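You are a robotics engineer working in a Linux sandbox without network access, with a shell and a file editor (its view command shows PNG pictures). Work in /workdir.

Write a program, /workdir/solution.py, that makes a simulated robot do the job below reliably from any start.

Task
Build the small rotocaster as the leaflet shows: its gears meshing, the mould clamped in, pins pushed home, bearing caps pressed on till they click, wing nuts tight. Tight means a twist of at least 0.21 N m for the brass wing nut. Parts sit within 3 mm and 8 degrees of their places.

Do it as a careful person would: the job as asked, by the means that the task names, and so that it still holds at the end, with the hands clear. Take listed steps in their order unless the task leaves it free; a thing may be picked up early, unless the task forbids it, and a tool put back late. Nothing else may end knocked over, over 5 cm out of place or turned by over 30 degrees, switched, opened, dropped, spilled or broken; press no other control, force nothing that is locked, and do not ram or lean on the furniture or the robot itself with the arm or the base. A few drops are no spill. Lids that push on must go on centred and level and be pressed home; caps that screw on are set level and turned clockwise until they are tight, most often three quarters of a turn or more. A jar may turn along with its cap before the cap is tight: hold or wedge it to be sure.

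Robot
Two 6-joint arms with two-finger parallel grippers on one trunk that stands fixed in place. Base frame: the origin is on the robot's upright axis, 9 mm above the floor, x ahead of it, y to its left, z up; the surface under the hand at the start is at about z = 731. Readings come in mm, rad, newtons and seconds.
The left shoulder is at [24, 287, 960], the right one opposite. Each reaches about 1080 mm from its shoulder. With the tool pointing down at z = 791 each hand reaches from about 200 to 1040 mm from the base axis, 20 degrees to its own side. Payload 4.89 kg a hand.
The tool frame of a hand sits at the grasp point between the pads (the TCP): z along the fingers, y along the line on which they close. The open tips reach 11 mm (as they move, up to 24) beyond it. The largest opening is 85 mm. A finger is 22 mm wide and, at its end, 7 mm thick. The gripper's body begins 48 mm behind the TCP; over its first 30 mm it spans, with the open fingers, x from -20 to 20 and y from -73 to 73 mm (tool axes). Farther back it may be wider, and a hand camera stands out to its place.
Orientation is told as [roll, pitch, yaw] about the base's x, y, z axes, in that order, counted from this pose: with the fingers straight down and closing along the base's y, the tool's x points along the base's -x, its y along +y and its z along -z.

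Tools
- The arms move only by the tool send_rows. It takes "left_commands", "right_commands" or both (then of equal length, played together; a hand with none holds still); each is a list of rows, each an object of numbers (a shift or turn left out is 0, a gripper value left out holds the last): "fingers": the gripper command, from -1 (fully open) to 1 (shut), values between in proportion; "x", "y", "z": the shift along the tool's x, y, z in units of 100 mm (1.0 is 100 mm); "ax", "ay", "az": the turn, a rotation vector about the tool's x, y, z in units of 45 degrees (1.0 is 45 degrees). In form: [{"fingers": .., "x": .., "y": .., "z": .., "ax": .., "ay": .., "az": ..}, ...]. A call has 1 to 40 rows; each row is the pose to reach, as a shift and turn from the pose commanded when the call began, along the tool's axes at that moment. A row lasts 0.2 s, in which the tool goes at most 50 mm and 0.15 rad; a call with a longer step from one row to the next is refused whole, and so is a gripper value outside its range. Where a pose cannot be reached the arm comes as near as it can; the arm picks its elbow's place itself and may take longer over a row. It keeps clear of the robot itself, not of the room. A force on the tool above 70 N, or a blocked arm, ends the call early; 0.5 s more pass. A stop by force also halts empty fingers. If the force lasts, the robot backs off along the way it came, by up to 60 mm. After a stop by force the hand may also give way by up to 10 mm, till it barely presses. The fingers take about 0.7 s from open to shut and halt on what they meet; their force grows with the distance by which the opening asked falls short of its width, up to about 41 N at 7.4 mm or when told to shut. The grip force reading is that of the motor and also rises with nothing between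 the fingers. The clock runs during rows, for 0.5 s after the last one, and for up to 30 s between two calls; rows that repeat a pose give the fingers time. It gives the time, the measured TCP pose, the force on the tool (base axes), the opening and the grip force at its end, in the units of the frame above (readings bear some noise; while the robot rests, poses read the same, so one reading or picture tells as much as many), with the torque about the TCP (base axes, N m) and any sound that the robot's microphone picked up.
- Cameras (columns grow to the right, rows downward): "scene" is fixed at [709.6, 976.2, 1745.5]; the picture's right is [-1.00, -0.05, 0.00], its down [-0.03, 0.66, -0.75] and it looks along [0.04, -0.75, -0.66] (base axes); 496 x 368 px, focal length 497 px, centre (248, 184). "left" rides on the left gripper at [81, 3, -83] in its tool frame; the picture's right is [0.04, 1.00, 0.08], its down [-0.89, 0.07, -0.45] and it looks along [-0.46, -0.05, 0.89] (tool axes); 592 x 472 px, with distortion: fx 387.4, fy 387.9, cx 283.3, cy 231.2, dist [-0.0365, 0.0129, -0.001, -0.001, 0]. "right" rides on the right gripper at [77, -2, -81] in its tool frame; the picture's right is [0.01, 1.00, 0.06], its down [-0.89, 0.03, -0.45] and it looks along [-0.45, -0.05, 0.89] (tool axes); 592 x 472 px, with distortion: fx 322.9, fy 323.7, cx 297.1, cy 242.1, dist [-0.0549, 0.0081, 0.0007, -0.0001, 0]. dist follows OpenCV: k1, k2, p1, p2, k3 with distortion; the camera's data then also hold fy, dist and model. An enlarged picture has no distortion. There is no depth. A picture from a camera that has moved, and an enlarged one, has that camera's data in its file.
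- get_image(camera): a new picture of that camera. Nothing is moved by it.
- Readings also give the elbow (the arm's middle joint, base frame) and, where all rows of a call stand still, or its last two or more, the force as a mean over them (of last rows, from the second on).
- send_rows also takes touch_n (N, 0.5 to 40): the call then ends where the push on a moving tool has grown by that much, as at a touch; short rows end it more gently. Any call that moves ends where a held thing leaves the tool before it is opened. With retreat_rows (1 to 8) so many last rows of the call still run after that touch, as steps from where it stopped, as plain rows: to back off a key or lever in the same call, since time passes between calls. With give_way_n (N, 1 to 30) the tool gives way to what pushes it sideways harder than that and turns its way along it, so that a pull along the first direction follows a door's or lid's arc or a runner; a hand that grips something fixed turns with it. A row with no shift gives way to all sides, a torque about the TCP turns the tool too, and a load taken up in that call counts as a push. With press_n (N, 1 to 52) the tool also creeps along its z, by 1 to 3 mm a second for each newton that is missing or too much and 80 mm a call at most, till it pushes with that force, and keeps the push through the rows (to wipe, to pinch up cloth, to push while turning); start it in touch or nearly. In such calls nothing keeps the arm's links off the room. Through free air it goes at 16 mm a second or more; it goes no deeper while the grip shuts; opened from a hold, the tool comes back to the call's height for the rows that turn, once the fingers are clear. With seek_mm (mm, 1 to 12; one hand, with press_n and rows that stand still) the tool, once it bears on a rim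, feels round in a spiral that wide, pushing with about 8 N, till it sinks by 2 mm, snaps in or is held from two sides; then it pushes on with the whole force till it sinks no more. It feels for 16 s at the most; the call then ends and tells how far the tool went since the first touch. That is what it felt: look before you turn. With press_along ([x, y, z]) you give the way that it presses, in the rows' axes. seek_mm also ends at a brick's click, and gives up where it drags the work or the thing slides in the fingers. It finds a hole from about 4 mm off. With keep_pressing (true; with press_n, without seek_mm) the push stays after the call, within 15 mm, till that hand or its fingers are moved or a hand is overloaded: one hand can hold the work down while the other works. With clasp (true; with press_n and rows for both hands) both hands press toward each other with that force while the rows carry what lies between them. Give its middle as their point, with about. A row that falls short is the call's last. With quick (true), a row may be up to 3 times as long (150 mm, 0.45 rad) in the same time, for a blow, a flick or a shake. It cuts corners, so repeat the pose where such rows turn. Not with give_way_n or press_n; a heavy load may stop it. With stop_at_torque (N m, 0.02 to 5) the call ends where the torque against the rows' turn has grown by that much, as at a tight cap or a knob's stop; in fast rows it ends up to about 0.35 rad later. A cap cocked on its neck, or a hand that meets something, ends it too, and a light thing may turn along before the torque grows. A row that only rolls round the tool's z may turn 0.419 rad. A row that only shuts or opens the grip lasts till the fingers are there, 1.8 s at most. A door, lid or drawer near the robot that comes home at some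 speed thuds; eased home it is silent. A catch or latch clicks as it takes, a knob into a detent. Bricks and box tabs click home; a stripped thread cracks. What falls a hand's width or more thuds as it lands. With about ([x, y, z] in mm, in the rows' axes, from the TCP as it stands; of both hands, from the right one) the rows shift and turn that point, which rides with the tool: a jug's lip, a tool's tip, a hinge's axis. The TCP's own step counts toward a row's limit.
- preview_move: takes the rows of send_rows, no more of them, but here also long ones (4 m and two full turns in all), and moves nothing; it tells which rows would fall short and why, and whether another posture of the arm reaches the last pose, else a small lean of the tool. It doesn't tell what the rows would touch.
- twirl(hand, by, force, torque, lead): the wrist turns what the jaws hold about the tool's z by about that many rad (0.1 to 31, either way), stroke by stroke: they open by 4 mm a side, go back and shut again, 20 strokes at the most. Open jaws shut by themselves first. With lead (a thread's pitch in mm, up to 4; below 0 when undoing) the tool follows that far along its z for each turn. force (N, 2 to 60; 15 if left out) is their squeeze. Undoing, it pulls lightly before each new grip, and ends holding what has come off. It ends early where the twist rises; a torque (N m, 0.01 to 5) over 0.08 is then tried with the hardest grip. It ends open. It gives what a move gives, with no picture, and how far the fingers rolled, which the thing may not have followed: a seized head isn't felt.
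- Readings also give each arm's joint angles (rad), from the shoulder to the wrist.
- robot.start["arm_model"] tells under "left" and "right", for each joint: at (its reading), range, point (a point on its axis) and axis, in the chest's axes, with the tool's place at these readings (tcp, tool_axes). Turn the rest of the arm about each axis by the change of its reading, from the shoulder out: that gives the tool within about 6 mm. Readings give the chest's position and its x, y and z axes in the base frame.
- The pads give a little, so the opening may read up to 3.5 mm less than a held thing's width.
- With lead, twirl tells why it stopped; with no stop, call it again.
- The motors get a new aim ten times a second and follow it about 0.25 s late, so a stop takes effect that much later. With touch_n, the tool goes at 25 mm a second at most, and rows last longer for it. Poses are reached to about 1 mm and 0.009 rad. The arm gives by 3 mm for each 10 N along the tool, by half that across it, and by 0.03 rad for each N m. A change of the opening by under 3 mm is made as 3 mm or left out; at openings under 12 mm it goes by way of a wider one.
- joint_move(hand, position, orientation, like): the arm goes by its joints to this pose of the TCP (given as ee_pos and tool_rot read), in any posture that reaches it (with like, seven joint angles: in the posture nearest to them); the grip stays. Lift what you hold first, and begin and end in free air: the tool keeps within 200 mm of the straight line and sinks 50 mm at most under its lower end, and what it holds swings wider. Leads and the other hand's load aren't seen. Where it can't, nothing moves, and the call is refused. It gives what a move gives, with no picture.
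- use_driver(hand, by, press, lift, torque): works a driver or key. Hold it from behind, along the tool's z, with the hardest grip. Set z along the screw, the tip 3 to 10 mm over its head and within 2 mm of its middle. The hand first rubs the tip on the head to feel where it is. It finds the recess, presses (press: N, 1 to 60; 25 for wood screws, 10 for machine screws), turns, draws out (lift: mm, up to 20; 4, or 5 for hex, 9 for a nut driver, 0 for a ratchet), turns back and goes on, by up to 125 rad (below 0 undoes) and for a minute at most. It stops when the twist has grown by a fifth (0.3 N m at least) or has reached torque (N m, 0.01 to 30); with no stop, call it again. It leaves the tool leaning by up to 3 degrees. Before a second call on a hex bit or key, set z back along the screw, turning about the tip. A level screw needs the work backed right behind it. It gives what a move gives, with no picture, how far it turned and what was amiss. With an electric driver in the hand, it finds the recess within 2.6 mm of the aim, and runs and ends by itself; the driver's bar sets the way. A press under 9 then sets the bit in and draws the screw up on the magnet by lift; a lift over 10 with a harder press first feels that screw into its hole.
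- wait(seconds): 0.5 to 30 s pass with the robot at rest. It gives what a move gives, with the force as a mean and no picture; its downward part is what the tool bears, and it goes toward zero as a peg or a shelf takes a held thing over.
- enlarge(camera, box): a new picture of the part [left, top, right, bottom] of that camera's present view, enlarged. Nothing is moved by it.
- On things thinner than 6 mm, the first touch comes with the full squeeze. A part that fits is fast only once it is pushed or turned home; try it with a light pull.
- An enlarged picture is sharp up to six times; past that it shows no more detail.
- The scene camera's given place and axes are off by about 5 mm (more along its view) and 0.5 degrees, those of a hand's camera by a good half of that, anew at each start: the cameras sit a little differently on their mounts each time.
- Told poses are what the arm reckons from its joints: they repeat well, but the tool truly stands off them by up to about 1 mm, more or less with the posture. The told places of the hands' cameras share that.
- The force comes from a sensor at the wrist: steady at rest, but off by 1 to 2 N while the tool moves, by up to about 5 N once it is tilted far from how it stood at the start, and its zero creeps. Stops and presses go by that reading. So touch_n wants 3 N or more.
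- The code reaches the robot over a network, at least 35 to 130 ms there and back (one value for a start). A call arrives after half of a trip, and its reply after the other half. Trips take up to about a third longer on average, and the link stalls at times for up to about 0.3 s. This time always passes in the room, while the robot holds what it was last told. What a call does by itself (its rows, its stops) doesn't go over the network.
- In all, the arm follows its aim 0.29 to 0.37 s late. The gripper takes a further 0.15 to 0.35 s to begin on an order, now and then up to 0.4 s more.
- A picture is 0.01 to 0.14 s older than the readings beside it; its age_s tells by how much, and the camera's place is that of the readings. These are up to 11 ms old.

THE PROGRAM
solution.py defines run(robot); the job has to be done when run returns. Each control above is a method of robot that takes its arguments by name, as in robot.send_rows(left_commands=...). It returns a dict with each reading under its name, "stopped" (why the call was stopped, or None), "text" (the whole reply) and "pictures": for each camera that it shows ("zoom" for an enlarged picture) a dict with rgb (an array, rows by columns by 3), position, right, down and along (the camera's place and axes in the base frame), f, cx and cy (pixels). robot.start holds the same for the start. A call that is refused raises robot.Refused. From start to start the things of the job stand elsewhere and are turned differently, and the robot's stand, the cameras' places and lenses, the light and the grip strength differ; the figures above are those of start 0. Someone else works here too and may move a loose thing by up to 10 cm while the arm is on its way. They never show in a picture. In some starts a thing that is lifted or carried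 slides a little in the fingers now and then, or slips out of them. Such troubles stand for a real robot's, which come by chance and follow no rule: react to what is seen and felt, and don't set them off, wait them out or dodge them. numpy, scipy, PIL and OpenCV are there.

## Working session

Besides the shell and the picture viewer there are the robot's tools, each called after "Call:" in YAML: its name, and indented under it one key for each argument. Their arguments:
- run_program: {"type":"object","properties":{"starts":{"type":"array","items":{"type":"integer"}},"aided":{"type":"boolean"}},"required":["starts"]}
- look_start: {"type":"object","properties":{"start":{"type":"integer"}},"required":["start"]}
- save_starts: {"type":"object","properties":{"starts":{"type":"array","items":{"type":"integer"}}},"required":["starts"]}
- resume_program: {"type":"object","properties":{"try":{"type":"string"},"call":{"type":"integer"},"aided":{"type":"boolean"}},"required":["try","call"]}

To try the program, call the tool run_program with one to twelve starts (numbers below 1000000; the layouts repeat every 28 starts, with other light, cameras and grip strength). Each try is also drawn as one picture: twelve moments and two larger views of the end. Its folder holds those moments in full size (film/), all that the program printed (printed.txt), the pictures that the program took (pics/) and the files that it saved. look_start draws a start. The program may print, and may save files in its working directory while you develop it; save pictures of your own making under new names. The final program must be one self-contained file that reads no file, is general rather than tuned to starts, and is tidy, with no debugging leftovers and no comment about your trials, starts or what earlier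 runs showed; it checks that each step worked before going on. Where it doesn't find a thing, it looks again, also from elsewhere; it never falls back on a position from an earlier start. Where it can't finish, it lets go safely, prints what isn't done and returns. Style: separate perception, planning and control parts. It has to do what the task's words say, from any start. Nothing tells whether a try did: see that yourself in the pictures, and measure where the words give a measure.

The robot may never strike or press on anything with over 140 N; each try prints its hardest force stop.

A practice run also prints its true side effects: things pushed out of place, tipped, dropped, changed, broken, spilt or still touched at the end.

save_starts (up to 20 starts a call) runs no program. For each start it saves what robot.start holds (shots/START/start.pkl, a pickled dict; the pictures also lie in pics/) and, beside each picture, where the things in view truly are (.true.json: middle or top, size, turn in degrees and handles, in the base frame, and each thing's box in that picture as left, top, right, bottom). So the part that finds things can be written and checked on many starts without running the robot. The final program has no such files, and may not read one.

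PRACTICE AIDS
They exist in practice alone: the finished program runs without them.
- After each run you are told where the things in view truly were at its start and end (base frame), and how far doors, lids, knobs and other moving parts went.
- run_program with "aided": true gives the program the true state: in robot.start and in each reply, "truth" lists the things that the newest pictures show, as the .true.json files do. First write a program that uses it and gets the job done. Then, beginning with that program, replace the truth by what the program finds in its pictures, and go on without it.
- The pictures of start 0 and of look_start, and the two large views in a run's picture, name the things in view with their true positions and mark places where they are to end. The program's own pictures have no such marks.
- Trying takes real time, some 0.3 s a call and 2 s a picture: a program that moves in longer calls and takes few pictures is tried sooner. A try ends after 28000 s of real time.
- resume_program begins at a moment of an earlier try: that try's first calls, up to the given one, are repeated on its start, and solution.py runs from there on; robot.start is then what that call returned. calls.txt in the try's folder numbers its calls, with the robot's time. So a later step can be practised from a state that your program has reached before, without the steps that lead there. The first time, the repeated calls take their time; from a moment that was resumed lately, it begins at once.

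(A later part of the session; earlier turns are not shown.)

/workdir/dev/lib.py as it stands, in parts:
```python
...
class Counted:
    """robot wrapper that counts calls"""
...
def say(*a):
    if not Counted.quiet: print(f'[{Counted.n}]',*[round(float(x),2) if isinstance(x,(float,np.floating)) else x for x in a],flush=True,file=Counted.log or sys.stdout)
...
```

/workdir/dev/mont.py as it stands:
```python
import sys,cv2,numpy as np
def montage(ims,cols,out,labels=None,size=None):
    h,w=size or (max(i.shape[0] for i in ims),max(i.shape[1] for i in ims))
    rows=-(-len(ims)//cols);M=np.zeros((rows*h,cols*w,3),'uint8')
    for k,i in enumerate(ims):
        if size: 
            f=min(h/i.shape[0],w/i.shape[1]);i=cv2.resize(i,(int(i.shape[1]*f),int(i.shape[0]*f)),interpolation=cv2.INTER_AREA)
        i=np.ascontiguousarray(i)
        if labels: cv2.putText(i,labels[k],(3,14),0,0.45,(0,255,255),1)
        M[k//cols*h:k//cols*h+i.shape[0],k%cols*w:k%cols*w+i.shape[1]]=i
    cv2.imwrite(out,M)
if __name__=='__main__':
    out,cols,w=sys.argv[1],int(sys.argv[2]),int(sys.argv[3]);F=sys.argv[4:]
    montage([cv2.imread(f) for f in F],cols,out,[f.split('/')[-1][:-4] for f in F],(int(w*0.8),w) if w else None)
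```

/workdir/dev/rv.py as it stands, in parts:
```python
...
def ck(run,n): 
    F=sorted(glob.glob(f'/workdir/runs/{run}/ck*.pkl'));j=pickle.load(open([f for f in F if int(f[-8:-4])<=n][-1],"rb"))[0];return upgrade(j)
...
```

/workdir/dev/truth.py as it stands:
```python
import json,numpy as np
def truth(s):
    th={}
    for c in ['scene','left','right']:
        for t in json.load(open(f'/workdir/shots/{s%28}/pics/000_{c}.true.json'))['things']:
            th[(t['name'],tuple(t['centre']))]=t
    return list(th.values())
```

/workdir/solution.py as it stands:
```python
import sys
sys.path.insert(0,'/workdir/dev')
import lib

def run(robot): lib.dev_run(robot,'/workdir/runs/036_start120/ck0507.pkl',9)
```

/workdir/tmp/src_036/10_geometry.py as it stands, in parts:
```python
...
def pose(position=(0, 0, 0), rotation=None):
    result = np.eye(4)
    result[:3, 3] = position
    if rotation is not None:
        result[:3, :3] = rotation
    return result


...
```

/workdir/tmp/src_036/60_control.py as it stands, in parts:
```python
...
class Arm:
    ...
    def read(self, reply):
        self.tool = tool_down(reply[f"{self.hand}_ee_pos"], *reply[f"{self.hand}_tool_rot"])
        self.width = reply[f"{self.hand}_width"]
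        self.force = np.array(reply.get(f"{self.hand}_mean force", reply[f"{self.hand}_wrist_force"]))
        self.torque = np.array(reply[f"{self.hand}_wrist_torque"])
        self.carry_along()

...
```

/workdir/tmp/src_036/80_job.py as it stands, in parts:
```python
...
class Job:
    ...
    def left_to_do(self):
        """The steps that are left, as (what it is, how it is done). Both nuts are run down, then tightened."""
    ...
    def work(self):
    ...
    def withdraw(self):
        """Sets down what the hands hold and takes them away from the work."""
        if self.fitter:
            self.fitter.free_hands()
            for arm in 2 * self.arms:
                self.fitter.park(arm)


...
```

```bash
cd /workdir; W=150 dev/lg.sh 037_start120 | grep -vE "review|machine" | sed -n '30,120p'; cat src/46_strays.py
```

```text
[609] drawn [-0.51 -0.17  1.08] False
[609] no route right 18.0 18.0 [ 747.86 -342.99  827.65]
[614] == built 8 t 1092 real 776 long cap
[622] spot long cap 0.91 1.47 [ 730.13 -337.58  754.4 ]
[628] stray long cap 0.93 1.53 [ 729.93 -337.48    8.55] [-0.03 -0.   -1.  ] True
[630] confirm long cap 0.87
[633] grip long cap right 0.01 4.4 2.13 60.14
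[634] drawn [-0.1   0.08  0.59] False
[635] stopped in row 15 (right hand): the held thing left the tool; the commanded pose is now th 
[635] SETBACK the long cap has slipped out of the fingers
[635] == built 8 t 1137 real 808
[635] dropped long cap [ 720.37 -364.2    53.67]
[644] spot long cap 0.92 1.48 [ 760.75 -332.23  753.79]
[650] stray long cap 0.94 1.53 [ 760.71 -332.21    8.25] [-0.02 -0.   -1.  ] True
[652] confirm long cap 0.86
[655] grip long cap right 0.01 5.03 2.13 60.23
[656] drawn [ 0.21 -0.06  0.7 ] False
[661] == built 8 t 1190 real 852 long cap
[669] spot long cap 0.91 1.5 [ 694.98 -375.04  754.48]
[675] stray long cap 0.77 1.5 [ 694.93 -374.95    8.29] [ 0.02  0.01 -1.  ] True
[677] confirm long cap 0.86
[680] grip long cap right 0.14 0.3 0.83 1.14
[681] drawn [0.2  0.32 0.74] False
[685] measure 80 l86 b86 u79 o91
[685] line up [ 1.14 -0.18 13.24] [-1.56  0.97 -0.03]
[688] measure 82 l81 b76 u82 o91
[688] line up [0.11 0.12 0.51] [ 0.22 -0.04 -0.05]
[689] in [ 0.18 -0.3   0.25]
[696] pushed [  4.3   0.7 -55.5] False
[700] drawn [1.7 0.4 6.2] False
[701] SETBACK the long cap doesn't click
[701] == built 8 t 1256 real 913
[715] spot long cap 0.92 1.48 [ 819.51 -293.14  754.59]
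[721] stray long cap 0.89 1.47 [ 819.12 -293.26    8.48] [ 0.  0. -1.] True
[723] confirm long cap 0.95
[726] grip long cap right 0.14 1.3 1.17 9.8
[727] drawn [-0.33 -0.45  0.8 ] False
[727] no route right 18.0 18.0 [ 747.86 -342.99  827.65]
[732] == built 8 t 1327 real 964 long cap
[740] spot long cap 0.91 1.5 [ 731.82 -327.86  754.26]
[746] stray long cap 0.82 1.53 [ 731.86 -327.84    8.32] [-0.02 -0.    1.  ] True
[748] confirm long cap 0.91
[751] grip long cap right 0.31 5.0 2.13 59.56
[752] drawn [-0.03  0.12  0.45] False
[757] == built 8 t 1382 real 1007 long cap
[765] spot long cap 0.9 1.45 [ 694.79 -375.17  753.73]
[771] stray long cap 0.93 1.42 [ 694.97 -375.18    8.3 ] [ 0.01 -0.   -1.  ] True
[774] confirm long cap 0.87
[777] grip long cap right 0.14 0.82 0.83 0.58
[778] drawn [-0.11 -0.2   0.54] False
[782] measure 82 l87 b91 u81 r76 o94
[782] line up [-0.22 -0.02 11.95] [-0.41  0.6   0.31]
[790] measure 85 l93 b85 u85 r61 o94
[790] line up [ 0.32 -0.08 -0.33] [-0.07 -0.16 -0.15]
[791] in [0.2  0.25 0.06]
[798] pushed [  5.3   0.6 -56.7] False
[803] drawn [ 1.3 -0.1  4.3] False
[804] SETBACK the long cap doesn't click
[804] == built 8 t 1462 real 1075
[818] spot long cap 0.92 1.5 [ 810.24 -286.63  754.63]
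[824] stray long cap 0.88 1.5 [ 810.28 -286.47    8.6 ] [ 0.  0. -1.] True
[826] confirm long cap 0.91
[829] grip long cap right 0.01 2.98 2.13 59.87
[830] drawn [-0.13  0.04  0.72] False
[835] == built 8 t 1526 real 1123 long cap
[843] spot long cap 0.9 1.47 [ 778.85 -311.36  754.73]
[849] stray long cap 0.95 1.45 [ 778.71 -311.67    8.35] [-0.01  0.    1.  ] True
[851] confirm long cap 0.94
[854] grip long cap right 0.14 -1.99 0.83 0.74
[855] drawn [-0.1  -0.07  2.02] False
[859] measure 84 l83 b78 u81 o90
[859] line up [ 0.35  1.22 12.84] [ 1.54 -0.11  0.24]
[862] measure 84 l83 u84 o91
[862] line up [ 0.   -0.2   0.56] [-1.45  0.11 -0.3 ]
[863] in [0.15 0.17 2.29]
[866]   snap
[866] pushed [  1.9  -0.9 -27.6] True
[873] measure 89 l94 b82 u89 o91
[873] seated long cap [-0.12  0.02 -0.44] [-0.32  0.92 -0.03]
[873] == built 9 t 1588 real 1175
# ======================================================================================================================
# Perception: finding what has been moved or has fallen, however it lies
# ======================================================================================================================

DIRECTIONS = 8
MATERIALS = list(TINTS)
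CUBE_TURNS = Rotation.create_group("O").as_matrix()


class Clues:
    """What a view shows that the known things don't explain: patches of colour, and edges of each direction."""

    def __init__(self, view, world, known):
        self.view, self.known = view, known
        self.depth, labels = self._render(world)
        self.colours = np.float32([self._news(labels, material) for material in MATERIALS])
        self.distances = self._edge_distances(world)
        self.usual_distances = np.array([cv2.blur(image, (31, 31)) for image in self.distances])

    def _render(self, world):
        """For each pixel, the depth and the number of the thing that is known to be there."""
        view, groups = self.view, [self.view.screens, *(part.boxes for part in self.known)]
        boxes, numbers = Boxes.join(groups), np.repeat(2 + np.arange(len(groups)), [len(g.radii) for g in groups])
        pixels = np.stack(np.meshgrid(*(np.arange(1, count, 3) for count in view.size)), -1)
        hits = []
        for rays in np.array_split(view.rays(pixels.reshape(-1, 2)), 60):
            near, far, _, _ = boxes.crossings(view.eye, view.eye + rays, 1.5)
            near = np.where((near < far) & (near > 0), near, np.inf)
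            ground = view.eye + rays * (world.floor - view.eye[2]) / np.minimum(rays[:, 2:], -0.01)
            labels = np.where(near.min(1) < np.inf, numbers[near.argmin(1)], world.table.room_at(ground[:, None]) > 0)
            hits.append(np.c_[near.min(1), labels])
        hits = np.float32(np.concatenate(hits)).reshape(pixels.shape)
        depth, labels = cv2.split(cv2.resize(hits, view.size.tolist(), interpolation=cv2.INTER_NEAREST_EXACT))
        return np.pad(depth[1:-1, 1:-1], 1), labels.astype(int)

    def _news(self, labels, material):
        """How much each pixel speaks for a new thing of the material; little where a known thing looks alike."""
        image = likeness_image(self.view, material)
        usual = np.bincount(labels.ravel(), image.ravel() > 0.4) / (np.bincount(labels.ravel()) + 1)
        return np.minimum(2.5 * image - 0.8, np.maximum(1 - 1.5 * usual, 0.15)[labels])

    def _edge_distances(self, world):
        """For each direction and pixel, how far the nearest unexplained edge is."""
        view = self.view
        edges = cv2.Canny(np.uint8(view.pyramid[0]), 18, 40, L2gradient=True)
        for part in self.known:
            points, tangents = visible_edges(view, part, self.known, world.floor - 10)
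            ends = np.stack([points + side * 0.6 * part.shape.spacing * tangents for side in SIDES], 1)
            cv2.polylines(edges, list(np.int32(view.project(apply(part.pose, ends)).round())), False, 0, 3)
        across, down = (cv2.Sobel(view.pyramid[0], -1, *order) for order in ((1, 0), (0, 1)))
        doubled = np.arctan2(-2 * dot(across, down), dot(down, down) - dot(across, across))
        others = [(edges == 0) | (np.cos(doubled - 2 * np.pi * k / DIRECTIONS) < 0.75) for k in range(DIRECTIONS)]
        return np.array([cv2.distanceTransform(np.uint8(mask), cv2.DIST_L2, 3).clip(0, 99) for mask in others])

    def _cells(self, local):
        """The rows and columns of points (3, ...) in the camera's axes, and whether they are in open view."""
        pixels = local[:2] * (self.view.focal / np.maximum(local[2], 1))
        column, row = (np.clip(pixels[k] + float(self.view.middle[k] + 0.5), 0, int(self.view.size[k]) - 1).astype(int)
                       for k in range(2))
        return row, column, (local[2] > 50) & (local[2] < self.depth[row, column] + 4)

    def promise(self, points, material):
        """How well points could lie on a new thing of the material."""
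        row, column, seen = self._cells(apply(inverse(self.view.frame), points).T)
        colour = self.colours[MATERIALS.index(material)].clip(0) * (1 + 3 * (self.distances.min(0) < 3))
        return np.where(seen, colour[row, column], 0.05)

    def support(self, frames, faces, edges, slack):
        """How much the view speaks for a shape at each of many poses, with its edges off by some mm at the most."""
        frames = np.float32(inverse(self.view.frame) @ frames)
        rows, sight = frames[:, :3].transpose(1, 0, 2), -unit(dot(frames[:, :3, :3].mT, frames[:, None, :3, 3]))

        points, normals, materials = faces
        row, column, seen = self._cells(rows[..., :3] @ points.T + rows[..., 3:])
        by_colour = np.mean(seen * np.maximum(sight @ normals.T, 0) * self.colours[materials, row, column], 1)

        points, first, second = np.split(edges, 3, axis=1)
        local, along = rows[..., :3] @ points.T + rows[..., 3:], rows[..., :3] @ cross(first, second).T
        row, column, seen = self._cells(local)
        seen &= np.maximum(sight @ first.T, sight @ second.T) > 0
        angles = np.arctan2(*(along[k] * local[2] - along[2] * local[k] for k in (1, 0)))
        cell = np.rint(angles * (DIRECTIONS / np.pi)).astype(int) % DIRECTIONS, row, column
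        reach = np.minimum(float(slack * self.view.focal) / np.maximum(local[2], 1), self.usual_distances[cell]) + 1.5
        return 4 * by_colour + 2 * np.mean(seen * np.maximum(0.75 - self.distances[cell] / reach, -0.25), 1)


def random_poses(shape, clues, area, floor, count=60000):
    """Poses at which the shape touches promising spots; half of them are level in one way or another."""
    spots = np.c_[DICE.uniform(*area, (10 ** 6, 2)), floor + 230 * DICE.random(10 ** 6) ** 1.5]
    promise = np.prod([clue.promise(spots, shape.material) for clue in clues], 0) + 1e-12
    frames = np.tile(np.eye(4), (count, 1, 1))
    frames[:, :3, :3] = Rotation.random(count, DICE).as_matrix()
    frames[::2, :3, :3] = turns(DICE.uniform(0, np.pi, (count // 2, 1)) * Z) @ DICE.choice(CUBE_TURNS, count // 2)
    touches = DICE.choice(shape.faces[0][shape.faces[2] == shape.material], (count, 1))
    frames[:, :3, 3] = DICE.choice(spots, count, p=promise / promise.sum()) - dot(frames[:, :3, :3], touches)
    return frames


def varied(shape, frames, rotations, shifts=0):
    """Each of the shape's poses (n), turned about its middle and shifted in several ways (m or n, m): (n, m, 4, 4)."""
    middle, changes = shape.faces[0].mean(0), np.tile(np.eye(4), (*rotations.shape[:-2], 1, 1))
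    changes[..., :3, :3], changes[..., :3, 3] = rotations, middle - rotations @ middle + shifts
    return np.array(frames)[:, None] @ changes


def likely_poses(shape, frames, clues, floor, freedom=1):
    """The poses that the clues speak for most, the best first: the best of those given, bettered by random steps."""
    points, normals, materials = shape.faces
    numbers = np.array([MATERIALS.index(material) for material in materials])

    def support(frames, samples, slack):
        frames[:, 2, 3] = np.maximum(frames[:, 2, 3], floor - (frames[:, 2, :3] @ shape.edges[::5, :3].T).min(1))
        face, edge = (np.linspace(0, len(rows) - 1, samples).astype(int) for rows in (points, shape.edges))
        faces, edges = (np.float32(points[face]), np.float32(normals[face]), numbers[face]), shape.edges[edge, :9]
        return np.concatenate([sum(clue.support(some, faces, np.float32(edges), slack) for clue in clues)
                               for some in np.array_split(frames, len(frames) // 1000 + 1)])

    frames = frames.reshape(-1, 4, 4)
    scores = support(frames, 32, shape.radius / 6)
    for count, spread in zip(np.geomspace(400, 24, 14).astype(int), np.geomspace(0.25, 0.025, 14)):
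        steps = DICE.normal(0, spread, (count, 30, 6)) * np.linspace(0, 1, 30)[:, None] * freedom
        frames = frames[np.argsort(-scores)[:count]]
        trials = varied(shape, frames, turns(steps[..., 3:]), shape.radius * steps[..., :3] / 2)
        scores = support(trials.reshape(-1, 4, 4), 80, shape.radius * spread / 1.5).reshape(count, -1)
        frames, scores = trials[np.arange(count), scores.argmax(1)], scores.max(1)
    return frames[np.argsort(-scores)]


def fitted_freely(part, views, known, floor):
    """A copy of the part, fitted to the views in all six ways: (quality of the fit, edges in view, part)."""
    part = part.at(part.pose)
    guess = Guess([part], (8, 8, 8, 0.2, 0.2, 0.2))
    fit([guess], views, known, np.geomspace(np.clip(part.shape.radius / 12, 3, 10), 1.2, 9), floor)
    part = plug_checked(part, views, known)
    return guess.agreement * colour_match(part, views, known), guess.sought / len(part.shape.edges), part


def best_free_fit(part, frames, views, known, floor):
    """The best fit from among the poses, and from all quarter turns of the best: (quality, edges in view, part)."""
    for _ in range(2):
        best = max((fitted_freely(part.at(frame), views, known, floor) for frame in frames),
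                   key=lambda entry: entry[0] * entry[1] ** 0.25)
        frames = varied(part.shape, [best[2].pose], CUBE_TURNS)[0]
    return best
```

```bash
cd /workdir; grep -n "def plug_checked" -B1 -A22 src/*.py | cut -d- -f2- | cut -c1-140; grep -n -i "cap" src/20_kit.py; grep -n "def colour_match" -A22 src/*.py | cut -d- -f2-; grep -n "plug_checked\|best_free_fit" src/*.py
```

```text
177-
src/45_search.py:178:def plug_checked(part, views, known):
179-    """The mould with its plug at the end that shows one; any other part as it is."""
180-    if part.name != "mould":
181-        return part
182-    ways, evidence = [part, part.at(part.turned(part.pose, HALF_TURN))], []
183-    for way in ways:
184-        fit([guess := Guess([way], [1e-5] * 6)], views, known, [1.2])
185-        evidence.append(guess.evidence + 2 * colour_evidence(way, views, known, only="black"))
186-    return ways[int(evidence[1] > evidence[0] + 8)]
187-
188-
189-def fitted(part, views, known, scale_doubt=1e-9):
190-    """A copy of the part, fitted to the views on the level, with the quality of that fit: (quality, part).
191-
192-    As long as the scale is in doubt, so is the height of that level.
193-    """
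194-    part = part.at(part.pose)
195-    guess = Guess([part], LEVEL_DOUBT + np.r_[800 * scale_doubt * Z, 0, 0, 0])
196-    fit([guess], views, known, np.geomspace(np.clip(part.shape.radius / 14, 4, 14), 1.2, 6), scale_doubt=scale_doubt)
197-    part = plug_checked(part, views, known)
198-    return guess.agreement * colour_match(part, views, known), part
199-
200-
97:    "long cap": Kind(
101:    "short cap": Kind(
244:    *(Seat("long cap", "upright", (0, 0, 116), 10) for s in SIDES),
246:    *(Seat("short cap", "outer frame", (0, -72 * s, 24), 10) for s in SIDES),
src/45_search.py:68:def colour_match(part, views, parts):
69-    likenesses, weights = face_likenesses(part, views, parts)
70-    return likenesses @ weights / (weights.sum() + 1e-9)
71-
72-
73-def colour_evidence(part, views, parts, only=None):
74-    likenesses, weights = face_likenesses(part, views, parts, only)
75-    return (likenesses - 0.35) @ weights
76-
77-
78-def open_pixels(view, parts):
79-    """A mask of the pixels that show neither the robot nor one of the parts."""
80-    mask = np.ones(view.rgb.shape[:2], np.float32)
81-    corners = Boxes.join([view.screens] + [part.boxes for part in parts]).corners
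82-    ahead = apply(inverse(view.frame), corners)[..., 2] > 15
83-    for pixels, keep in zip(view.project(corners), ahead):
84-        if keep.sum() > 3:
85-            cv2.fillConvexPoly(mask, cv2.convexHull(np.int32(pixels[keep].round())), 0)
86-    return cv2.erode(mask, np.ones((5, 5)))
87-
88-
89-@dataclass
90-class Grid:
src/45_search.py:178:def plug_checked(part, views, known):
src/45_search.py:197:    part = plug_checked(part, views, known)
src/46_strays.py:134:    part = plug_checked(part, views, known)
src/46_strays.py:138:def best_free_fit(part, frames, views, known, floor):
src/48_world.py:94:        quality, _, part = best_free_fit(blank, frames, views, self.parts, self.floor)
src/48_world.py:100:        quality, _, part = best_free_fit(part, [part.pose], views, self.parts, self.floor)
```

```bash
cd /workdir; sed -n 1,200p src/20_kit.py
```

```text
# ======================================================================================================================
# The kit
# ======================================================================================================================
# Each part is drawn as it stands in the machine: x along the base toward the crank, y toward the gears, z up.

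SIDES = (1, -1)
HALF_TURN = turn(np.pi * Z)
UPSIDE_DOWN = turn(np.pi * X)


@dataclass
class Pinch:
    """A place where the pads can hold a part.

    It has a middle, a line of closing, a width, a cost for how poor it is, and the least depth of the tips beyond it.
    """
    point: tuple
    axis: np.ndarray
    width: float
    cost: float = 0.0
    depth: float = -2.5


@dataclass
class Kind:
    """A kind of part.

    Alike lists the turns that leave it the same, and the spacing is that of its edges' samples. Some kinds look the
    same upside down.
    """
    count: int
    solids: list
    pinches: list
    alike: tuple = ()
    spacing: float = 3.0
    hides_its_top: bool = False


def both_sides(make):
    return [item for side in SIDES for item in make(side)]


KIT = {
    "rest": Kind(
        2, [box(18, 156, (0, 108.8), "orange", 1.2)],
        [Pinch((0, y, 96), X, 18, abs(y) / 40) for y in (0, 30, -30, 62, -62)],
        (HALF_TURN,), 6, hides_its_top=True),
    "base": Kind(
        1, [box(340, 190, (0, 20), "pine", 0.8)] + both_sides(lambda s: [
            box((124 * s, 166 * s), 88, (20, 54), "pine", 0.8), box((135.5 * s, 154.5 * s), 57, (20, 54)),
            rod((124 * s, 0, 41), s * X, 42, 9), box((40.5 * s, 59.5 * s), 157, (9, 20)),
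            rod((145 * s, 36.3, 54), Z, 0.3, 8, "steel"), rod((145 * s, -36.3, 54), Z, 0.3, 8, "steel")]),
        [Pinch((145, y, 41), X, 42, abs(y) / 60) for y in (0, 30, -30)],
        (HALF_TURN,), 6),
    "upright": Kind(
        2, [box(18, 56, (0, 116), "pine", 1.2), box(18, 11, (105, 116), None, 1.2), rod((-9, 0, 21.6), X, 18, 9)]
        + both_sides(lambda s: [rod((0, 18 * s, 116), Z, 10, 6, "beech", 1.5)]),
        [Pinch((0, 0, 100), Y, 56), Pinch((0, 0, 94), X, 18, 0.2)]
        + both_sides(lambda s: [Pinch((0, 16 * s, 100), X, 18, 0.6)]),
        (HALF_TURN,)),
    "inner frame": Kind(
        1, [box(140, 108, (0, 12), "beech", 0.8), box(88, 52, (6, 12)),
            rod((0, -54, 12), -Y, 28, 8, "steel"), rod((0, 54, 12), Y, 46.5, 8, "steel"),
            rough(rod((0, 100.5, 12), Y, 5, 13, "brass")), rough(rod((0, 105.5, 12), Y, 2.5, 22, "brass"))]
        + both_sides(lambda s: [
            box(140, (40 * s, 54 * s), (12, 24), "beech", 0.8), box((56 * s, 70 * s), 80, (12, 24), "beech", 0.8),
            rod((0, 54 * s, 12), s * Y, 9, 16, "steel"), rod((0, 47 * s, 24), Z, 47.4, 6, "steel", 1)]),
        both_sides(lambda s: [Pinch((63 * s, 0, 15.5), X, 14), Pinch((0, 47 * s, 52), Y, 6, 3),
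                              Pinch((60 * s, 0, 12), Z, 24, 2)]),
        spacing=4),
    "outer frame": Kind(
        1, [box((156, 176), 8, (8, 16), "steel", 0.5), rough(box((-118, -110), (-10, 103), (1.2, 22.8), "black")),
            rod((-110, 92.7, 12), X, 86, 6, "steel"), rod((-24, 92.7, 12), X, 10, 12, "brass"),
            rough(rod((-14, 92.7, 12), X, 2.5, 22, "brass")), rough(rod((-11.5, 92.7, 12), X, 5, 13, "brass")),
            box((-97, -87), (80, 100), (5, 19), "steel", 0.5), box((-45, -35), (80, 100), (5, 19), "steel", 0.5)]
        + both_sides(lambda s: [
            box(210, (64 * s, 80 * s), (0, 24), "pine", 0.8), box((89 * s, 105 * s), 128, (0, 24), "pine", 0.8),
            box(9, (64 * s, 80 * s), (7.7, 24), None, 0.8), rod((105 * s, 0, 12), s * X, 51, 10, "steel"),
            rod((127 * s, 0, 12), s * X, 8, 18, "steel"), rod((15, 72 * s, 24), Z, 10, 6, "beech", 1.5),
            rod((-15, 72 * s, 24), Z, 10, 6, "beech", 1.5)]),
        [Pinch((14, 72, 12), Y, 16), Pinch((0, -72, 12), Y, 16, 0.3)]
        + both_sides(lambda s: [Pinch((97, 24 * s, 12), X, 16, 2)]),
        spacing=4),
    "mould": Kind(
        1, [box(86, 50, (0, 46), "white", 1), rod((43, 0, 23), X, 8, 17.5, "black", 1)],
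        [Pinch((x, 0, 36), Y, 50, abs(x) / 40) for x in (0, 18, -18, 31, -31)]
        + [Pinch((x, 14, 23), Z, 46, 1) for x in (0, -31)],
        hides_its_top=True),
    "clamp bar": Kind(
        1, [box(20, 120, (0, 12), "beech", 0.8)] + both_sides(lambda s: [rod((0, 47 * s, 0), Z, 12, 7.7)]),
        [Pinch((0, y, 6), X, 20, abs(y) / 30) for y in (0, 25, -25)] + [Pinch((0, 0, 6), Z, 12, 1)],
        (HALF_TURN,), hides_its_top=True),
    "crank": Kind(
        1, [box((0, 22), (-72, 12), 22, "black", 0.8), box((0, 20), 9, 9),
            rod((22, -60, 0), X, 34, 18, "orange", 3)],
        [Pinch((11, -39.5, 0), X, 22), Pinch((36, -60, 0), Y, 18, 1), Pinch((11, -30, 0), Z, 22, 2)]),
    "long cap": Kind(
        2, [box(18, 56, (0, 16), "blue", 0.6)] + both_sides(lambda s: [rod((0, 18 * s, 0), Z, 16, 7)]),
        [Pinch((0, 0, 8), Y, 56), Pinch((0, 0, 8), X, 18, 0.3)],
        (HALF_TURN,), 2, hides_its_top=True),
    "short cap": Kind(
        2, [box(44, 16, (0, 16), "yellow", 0.6)] + both_sides(lambda s: [rod((15 * s, 0, 0), Z, 16, 7)]),
        [Pinch((0, 0, 8), X, 44), Pinch((0, 0, 8), Y, 16, 0.3)],
        (HALF_TURN,), 2, hides_its_top=True),
    "pin": Kind(
        2, [box((0, 26), 18, 18, "red", 2), rod((0, 0, 0), -X, 40, 8, "beech", 2)],
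        [Pinch((14, 0, 0), Y, 18), Pinch((-7, 0, 0), X, 66, 3)],
        tuple(turn(k * np.pi / 2 * X) for k in (1, 2, 3)), 2),
    "wing nut": Kind(
        2, [rod((0, 0, 0), Z, 7, 13.8, "brass", 1), rod((0, 0, 0), Z, 7, 6.6)]
        + both_sides(lambda s: [box((9.3 * s, 14.2 * s), 3.4, (9, 15), "brass", 0.3),
                                rough(box((5.9 * s, 12.3 * s), 3.4, (2, 13), "brass", 0, turn(0.6 * s * Y)))]),
        [Pinch((0, 0, 4), Y, 13.8, 0, 0), Pinch((0, 0, 10), Y, 3.4, 1, 0), Pinch((0, 0, 12), X, 28.4, 3, 0)],
        (HALF_TURN,), 1.2),
}


@lru_cache(maxsize=64)
def shape_of(name, scale):
    return Shape(KIT[name].solids, scale, KIT[name].spacing)


@dataclass(eq=False)
class Part:
    """One part of the kit, where it is believed to be."""
    name: str
    scale: float
    pose: np.ndarray

    @property
    def kind(self):
        return KIT[self.name]

    @property
    def shape(self):
        return shape_of(self.name, round(self.scale, 4))

    @property
    def centre(self):
        return apply(self.pose, self.shape.centre)

    @property
    def corners(self):
        return apply(self.pose, self.shape.corners)

    @property
    def boxes(self):
        return self.shape.boxes.moved(self.pose)

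    @property
    def is_upright(self):
        return max(frame[2, 2] for frame in self.same_poses(self.pose)) > 0.98

    def at(self, frame):
        return replace(self, pose=frame)

    def turned(self, frame, rotation):
        """A pose of the part, turned about the middle of its main solid."""
        middle = self.shape.solids[0].centre
        return frame @ pose(middle - rotation @ middle, rotation)

    def same_poses(self, frame):
        """The poses that are as good as the given one."""
        return [frame] + [self.turned(frame, rotation) for rotation in self.kind.alike]

    def lookalike_poses(self, frame):
        """The poses in which the part looks as it does in the given one."""
        return self.same_poses(frame) + self.same_poses(self.turned(frame, UPSIDE_DOWN)) * self.kind.hides_its_top

    def nearest_pose(self, frames):
        return max(frames, key=lambda frame: np.sum(frame[:3, :3] * self.pose[:3, :3]))

    def blocks(self, eye, points):
        """For each point, whether the part lies between it and the eye."""
        way, middle = points - eye, self.centre - eye
        near = norm(np.clip(way @ middle / dot(way, way), 0, 1)[:, None] * way - middle) < self.shape.radius
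        if near.any():
            back = inverse(self.pose)
            near[near] = self.shape.blocks(apply(back, eye), apply(back, points[near]))
        return near


@dataclass(eq=False)
class Seat:
    """Where a part goes on its host, over what depth it is guided, and along which of its own axes it goes in.

    The nose is the point of the part that goes in first. The backing is the point of the machine, in the base's
    frame, that has to be held against a level push. The play is how far the part may shift and turn once it is home.
    """
    name: str
    host: str
    position: tuple
    depth: float
    way: np.ndarray = field(default_factory=lambda: -Z)
    rotation: np.ndarray = field(default_factory=lambda: np.eye(3))
    nose: tuple = (0, 0, 0)
    backing: tuple = None
    play: tuple = (0.7, 0.7, 0.2, 0.015, 0.015, 0.02)

    def frame(self, host):
```

```bash
cd /workdir; sed -n 76,135p src/48_world.py; cd dev; export OMP_NUM_THREADS=1 OPENBLAS_NUM_THREADS=1; cat > t2.py <<'E'
from rv import *
for n in (701,732,757,804,835):
    j=ck('037_start120',n);w=j.world
    print(n,[(p.name,p.pose[2,:3].round(2)) for p in w.parts if p.name=='long cap'],[(k,v) for k,v in w.__dict__.items() if k in('lost',)] and [(p.name,p.pose[2,:3].round(2),p.centre) for p in w.lost])
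E
python3 t2.py
```

```text
        self.lost.insert(0, part)

    def add_standing(self, views):
        """Adds those of the missing parts that stand upright on the table."""
        for name in dict.fromkeys(self.missing()):
            blank, count = Part(name, self.scale, np.eye(4)), self.missing().count(name)
            for quality, part in find_standing(blank, count, self.floor, self.table, views, self.parts):
                if quality > LEAST_QUALITY and self.has_room_for(part) and name in self.missing():
                    self.parts.append(part)

    def spot(self, name, views, place):
        """What looks most like a missing part round a place, in any attitude, or None."""
        blank, area = Part(name, self.scale, np.eye(4)), (place[:2] - 260, place[:2] + 260)
        shape, clues = blank.shape, [Clues(view, self, self.parts) for view in views]
        frames = likely_poses(shape, random_poses(shape, clues, area, self.floor), clues, self.floor)
        frames = [*likely_poses(shape, varied(shape, frames, CUBE_TURNS), clues, self.floor), *frames]
        frames = [frame for frame in frames if self.table.holds(blank.at(frame).centre)] or frames
        frames += [lost.pose for lost in self.lost if lost.name == name]
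        quality, _, part = best_free_fit(blank, frames, views, self.parts, self.floor)
        trace("spot", name, quality, _, part.centre, views, [part])
        return part if quality > 0.8 * LEAST_QUALITY else None

    def add_stray(self, part, views):
        """Adds a spotted part if close views bear it out."""
        quality, _, part = best_free_fit(part, [part.pose], views, self.parts, self.floor)
        trace("stray", part.name, quality, _, part.centre - self.floor * Z, part.pose[2, :3], self.has_room_for(part), views, [part])
        if quality > 1.2 * LEAST_QUALITY and self.has_room_for(part):
            last = next((lost for lost in self.lost if lost.name == part.name), part.at(np.eye(4)))
            part.pose = last.nearest_pose(part.lookalike_poses(part.pose))
            self.parts.append(part)
            self.table.strangers = [boxes for boxes in self.table.strangers
                                    if norm(boxes.corners - part.centre).max() > part.shape.radius + 110
                                    or boxes.gap(part.boxes, 1) > 0]

    def straighten(self):
        """Takes out of the machine's measured poses what the play in its seats can't account for."""
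        offsets = {seat: seat.offset(self.built[seat], self.host(seat)).clip(np.negative(seat.play), seat.play)
                   for seat in SEATS if seat in self.built and self.host(seat)}
        yaw = np.arctan2(self.base.pose[1, 0], self.base.pose[0, 0])
        self.base.pose = pose(np.r_[self.base.pose[:2, 3], self.floor], turn(yaw * Z))
        for seat, off in offsets.items():
            self.built[seat].pose = seat.frame(self.host(seat)) @ small_pose(off)

    def load_of(self, host):
        """A part of the machine with all that is built onto it."""
        return [host] + [load for seat, part in self.built.items() if self.host(seat) is host
                         for load in self.load_of(part)]

    def fit_as_one(self, parts, frames, views, doubt, spans):
        """Fits parts that move as one from poses of the first, till one is good enough. Gives the best guess."""
        best, most = None, -np.inf
        for frame in frames:
            guess = Guess([part.at(frame @ inverse(parts[0].pose) @ part.pose) for part in parts], doubt, frame[:3, :3])
            fit([guess], views, self.besides(*parts) + guess.parts, spans, self.floor)
            score = guess.evidence - 0.5 * norm(guess.parts[0].corners - parts[0].corners).max()
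            best, most = (guess, score) if score > most else (best, most)
            if best.agreement > 0.72 or most == 0:
                break
        if best.agreement > 0.45:
            for part, seen in zip(parts, best.parts):
701 [('long cap', array([-0.,  0.,  1.])), ('long cap', array([-0.01, -0.02, -1.  ]))] []
732 [('long cap', array([-0.,  0.,  1.]))] [('long cap', array([ 0.97, -0.  , -0.26]), array([ 760.  , -350.  ,  757.06]))]
757 [('long cap', array([-0.,  0.,  1.]))] [('long cap', array([0.  , 0.94, 0.34]), array([ 710.  , -375.  ,  775.33]))]
804 [('long cap', array([-0., -0.,  1.])), ('long cap', array([-0.01, -0.01, -1.  ]))] []
835 [('long cap', array([-0.,  0.,  1.]))] [('long cap', array([0.  , 0.94, 0.34]), array([ 785.  , -300.  ,  775.33]))]
```

```bash
cd /workdir; cat dev/lib.py | tail -60; cat dev/sol.sh; grep -h "twists" runs/036_start12[12]/log.txt | cut -c1-200 | tail -20
```

```text
class Halt(BaseException): pass
def overlay(v,parts):
    im=v.rgb[...,::-1].copy()
    for p in parts:
        P,_=visible_edges(v,p,parts,min(-q.boxes.reach(-Z) for q in parts))
        for u in v.project(apply(p.pose,P)): cv2.circle(im,tuple((u*16).astype(int).tolist()),12,(255,0,255),-1,cv2.LINE_AA,4)
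    return im
def say(*a):
    if not Counted.quiet: print(f'[{Counted.n}]',*[round(float(x),2) if isinstance(x,(float,np.floating)) else x for x in a],flush=True,file=Counted.log or sys.stdout)
def trace(*a):
    a=list(a)
    if a[0]=='reply':
        if 'out of reach' in a[3]: say('SHORT',' '.join(l for l in a[3].split('\n') if 'reach' in l or 'joint angles' in l or 'ee_pos' in l or 'tool_rot' in l))
        if not (a[2] or a[1] and 'as was asked' not in a[1] and 'torque' not in a[1]): return
        a=[(a[1] or '')[:90],a[2].split('\n')[0]]
    if a[0]=='mark':
        Counted.mark=a[1];return
    if a[0]=='dump':
        if Counted.live: pickle.dump(a[1:],open(f'd{Counted.n:04d}.pkl','wb'))
        return
    if a[0]=='route':
        _,w,arm,goal,opening,route=a
        if route: return
        s=Surroundings(w,arm);a=['no route',arm.hand,s.gap(arm.aim,opening),s.gap(goal,opening),goal[:3,3]]
    if a[0]=='seek': a=['seek',' '.join(l for l in a[1].split('\n') if not l.startswith(('left_','right_','chest','t:')))[:300]]
    if a[0]=='setback': Counted.setbacks.append(f'{Counted.n}:{a[1]}'[:60]);a=['SETBACK',a[1]]
    if a[0]=='checkpoint':
        j=a[1];k=len(j.world.built) if j.world else -1;Counted.job=j
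        if Counted.live: pickle.dump((j,Counted.n),open(f'ck{Counted.n:04d}.pkl','wb'))
        say(f'== built {k} t {Counted.t:.0f} real {time.time()-T0:.0f}',*(j.world.missing() if j.world else []))
        if k>=Counted.stop: raise Halt
        return
    for i,x in enumerate(a):
        if isinstance(x,list) and x and isinstance(x[0],View):
            if Counted.live:
                n=f'v{Counted.n:04d}';cv2.imwrite(n+'.jpg',np.hstack([cv2.resize(overlay(v,a[i+1]),(640,510),interpolation=cv2.INTER_AREA) for v in x]))
            a[i:]=[]
            break
    say(*a)
def dev_run(robot,resume=None,stop=99):
    global Job
    Counted.stop=stop;robot=Counted(robot);Real=Job
    if resume:
        job,Counted.n=pickle.load(open(resume,'rb'));upgrade(job);job.rig.robot=robot
        def Job(r):
            globals()['Job']=Real;return job
    try: run(robot)
    except Halt: pass
    except Exception:
        say(traceback.format_exc());print('CRASH',traceback.format_exc()[-400:])
    print(f'calls {Counted.n} t {Counted.t:.0f} real {time.time()-T0:.0f} setbacks {len(Counted.setbacks)}')
def seat_no(k): return SEATS[k]
Seat.__reduce__=lambda s:(seat_no,(SEATS.index(s),))
def upgrade(j):
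    w=j.world
    if w and not hasattr(w,'lane'):
        t=w.table;w.lane=[];t.strangers=[Boxes.of([s]) for s in t.strangers];c=np.percentile(np.nonzero(t.top)[1],(25,75)).astype(int);e=t.grid.position(np.c_[t.top.argmax(0)[c]-.5,c]);t.edge=pose(np.r_[e.mean(0),w.floor],turn(-np.arctan2(*(e[1]-e[0]))*Z))
    if w and not hasattr(w,'works_at_edge'): w.works_at_edge=False
    if not hasattr(j,'centrings'): j.centrings=0
    return j
#!/bin/bash
# usage: sol.sh [stop] [runs/NNN_startX/ckNNNN.pkl] ; freezes a copy of src so that editing can go on
R=None; [ -n "$2" ] && R="'/workdir/$2'"
cat > /workdir/solution.py <<F
import sys
sys.path.insert(0,'/workdir/dev')
import lib
$3
def run(robot): lib.dev_run(robot,$R,${1:-99})
F
[1052] twists [0.12 0.15 0.15 0.16 0.15 0.16 0.16 0.18 0.19 0.17 0.2  0.19 0.18 0.19 0.18 0.2  0.24 0.18]
[1071] twists [0.13 0.19 0.19 0.2  0.21 0.22 0.2  0.23 0.19 0.19 0.2  0.21 0.22 0.26 0.25 0.22 0.24 0.25]
[1090] twists [0.1  0.21 0.2  0.23 0.22 0.22 0.23 0.24 0.21 0.24 0.22 0.26 0.27 0.26 0.29 0.3  0.29 0.27]
[1112] twists [0.17 0.21 0.23 0.27 0.33 0.28 0.27 0.31 0.31 0.29 0.33 0.25 0.31 0.26 0.35 0.29 0.31 0.29]
[1131] twists [0.09 0.21 0.29 0.27 0.29 0.29 0.34 0.37 0.33 0.33 0.33 0.33 0.34 0.31 0.32 0.34 0.33 0.32]
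[1142] twists [0.09 0.23 0.39 0.33 0.39 0.37 0.38 0.37 0.39 0.44]
[733] twists [0.06 0.05 0.07 0.06 0.05 0.07 0.06 0.07 0.06 0.08 0.1  0.12 0.1  0.12 0.09 0.11 0.1  0.09]
[752] twists [0.08 0.11 0.14 0.14 0.17 0.16 0.16 0.15 0.18 0.17 0.2  0.18 0.18 0.18 0.24 0.22 0.21 0.23]
[771] twists [0.05 0.15 0.23 0.24 0.24 0.27 0.25 0.28 0.29 0.32 0.28 0.3  0.33 0.37 0.37 0.37 0.37 0.4 ]
[783] twists [-0.01 -0.01  0.05  0.16  0.29  0.36  0.38  0.45]
[823] twists [-0.01 -0.02 -0.01  0.    0.05  0.08  0.13  0.08  0.08  0.09  0.08  0.09  0.09  0.07  0.09  0.09  0.09  0.08]
[842] twists [0.06 0.08 0.09 0.12 0.08 0.09 0.1  0.1  0.09 0.09 0.1  0.09 0.09 0.1  0.09 0.09 0.09 0.09]
[861] twists [0.09 0.09 0.09 0.09 0.09 0.11 0.1  0.1  0.11 0.06 0.09 0.09 0.16 0.05 0.12 0.07 0.06 0.03]
[880] twists [0.07 0.1  0.1  0.08 0.13 0.12 0.11 0.11 0.12 0.11 0.11 0.13 0.15 0.13 0.14 0.15 0.13 0.15]
[902] twists [0.1  0.13 0.12 0.17 0.17 0.17 0.16 0.21 0.18 0.14 0.17 0.16 0.19 0.11 0.17 0.17 0.17 0.17]
[921] twists [0.02 0.09 0.15 0.16 0.16 0.18 0.14 0.16 0.18 0.18 0.17 0.19 0.18 0.17 0.2  0.18 0.17 0.18]
[940] twists [0.01 0.09 0.15 0.17 0.2  0.19 0.21 0.2  0.19 0.19 0.24 0.2  0.2  0.25 0.26 0.23 0.27 0.23]
[959] twists [-0.04  0.02  0.13  0.17  0.22  0.27  0.22  0.24  0.22  0.25  0.22  0.25  0.28  0.25  0.24  0.25  0.28  0.22]
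[978] twists [-0.04 -0.02  0.09  0.16  0.25  0.27  0.26  0.31  0.29  0.28  0.29  0.32  0.29  0.3   0.28  0.31  0.31  0.34]
[993] twists [0.   0.08 0.17 0.26 0.31 0.35 0.36 0.35 0.35 0.37 0.44]
```

```bash
cd /workdir; python3 - <<'E'
s=open('dev/lib.py').read()
s=s.replace("""    try: run(robot)
    except Halt""","""    try:
        run(robot)
        if getattr(Counted,'recheck',0) and not Counted.job.left_to_do():
            say('RECHECK');j=Counted.job;j.tight_nuts=[];j.work();j.withdraw()
    except Halt""")
open('dev/lib.py','w').write(s)
E
dev/sol.sh 99 "" "lib.Counted.recheck=1"; cat solution.py; rm -rf tmp/src_038; cp -r src tmp/src_038; head -20 dev/lib.py
```

```text
import sys
sys.path.insert(0,'/workdir/dev')
import lib
lib.Counted.recheck=1
def run(robot): lib.dev_run(robot,None,99)
import glob,pickle,sys,time,os,json,traceback
sys.path.insert(0,'/workdir/dev')
for _f in sorted(glob.glob(os.environ.get('SRC','/workdir/src')+'/*.py')): exec(compile(open(_f).read(),_f,'exec'))
from mont import montage
from truth import truth
np.set_printoptions(suppress=True,linewidth=160,precision=2)
cv2.setNumThreads(1)
T0=time.time()
class Counted:
    """robot wrapper that counts calls"""
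    n=0;t=0;stop=99;live=False;text='';log=None;setbacks=[];hook=None;quiet=False
    def __init__(s,r): s.r=r;s.start=r.start;s.Refused=r.Refused;Counted.live=True;Counted.log=open('log.txt','w')
    def __getattr__(s,k):
        if k.startswith('_'): raise AttributeError(k)
        def f(**a):
            if Counted.hook: Counted.hook(k,a)
            o=getattr(s.r,k)(**a);Counted.n+=1;Counted.t=o.get('t',Counted.t);Counted.text=o['text'];return o
        return f
    def __reduce__(s): return (int,())
class Halt(BaseException): pass
```

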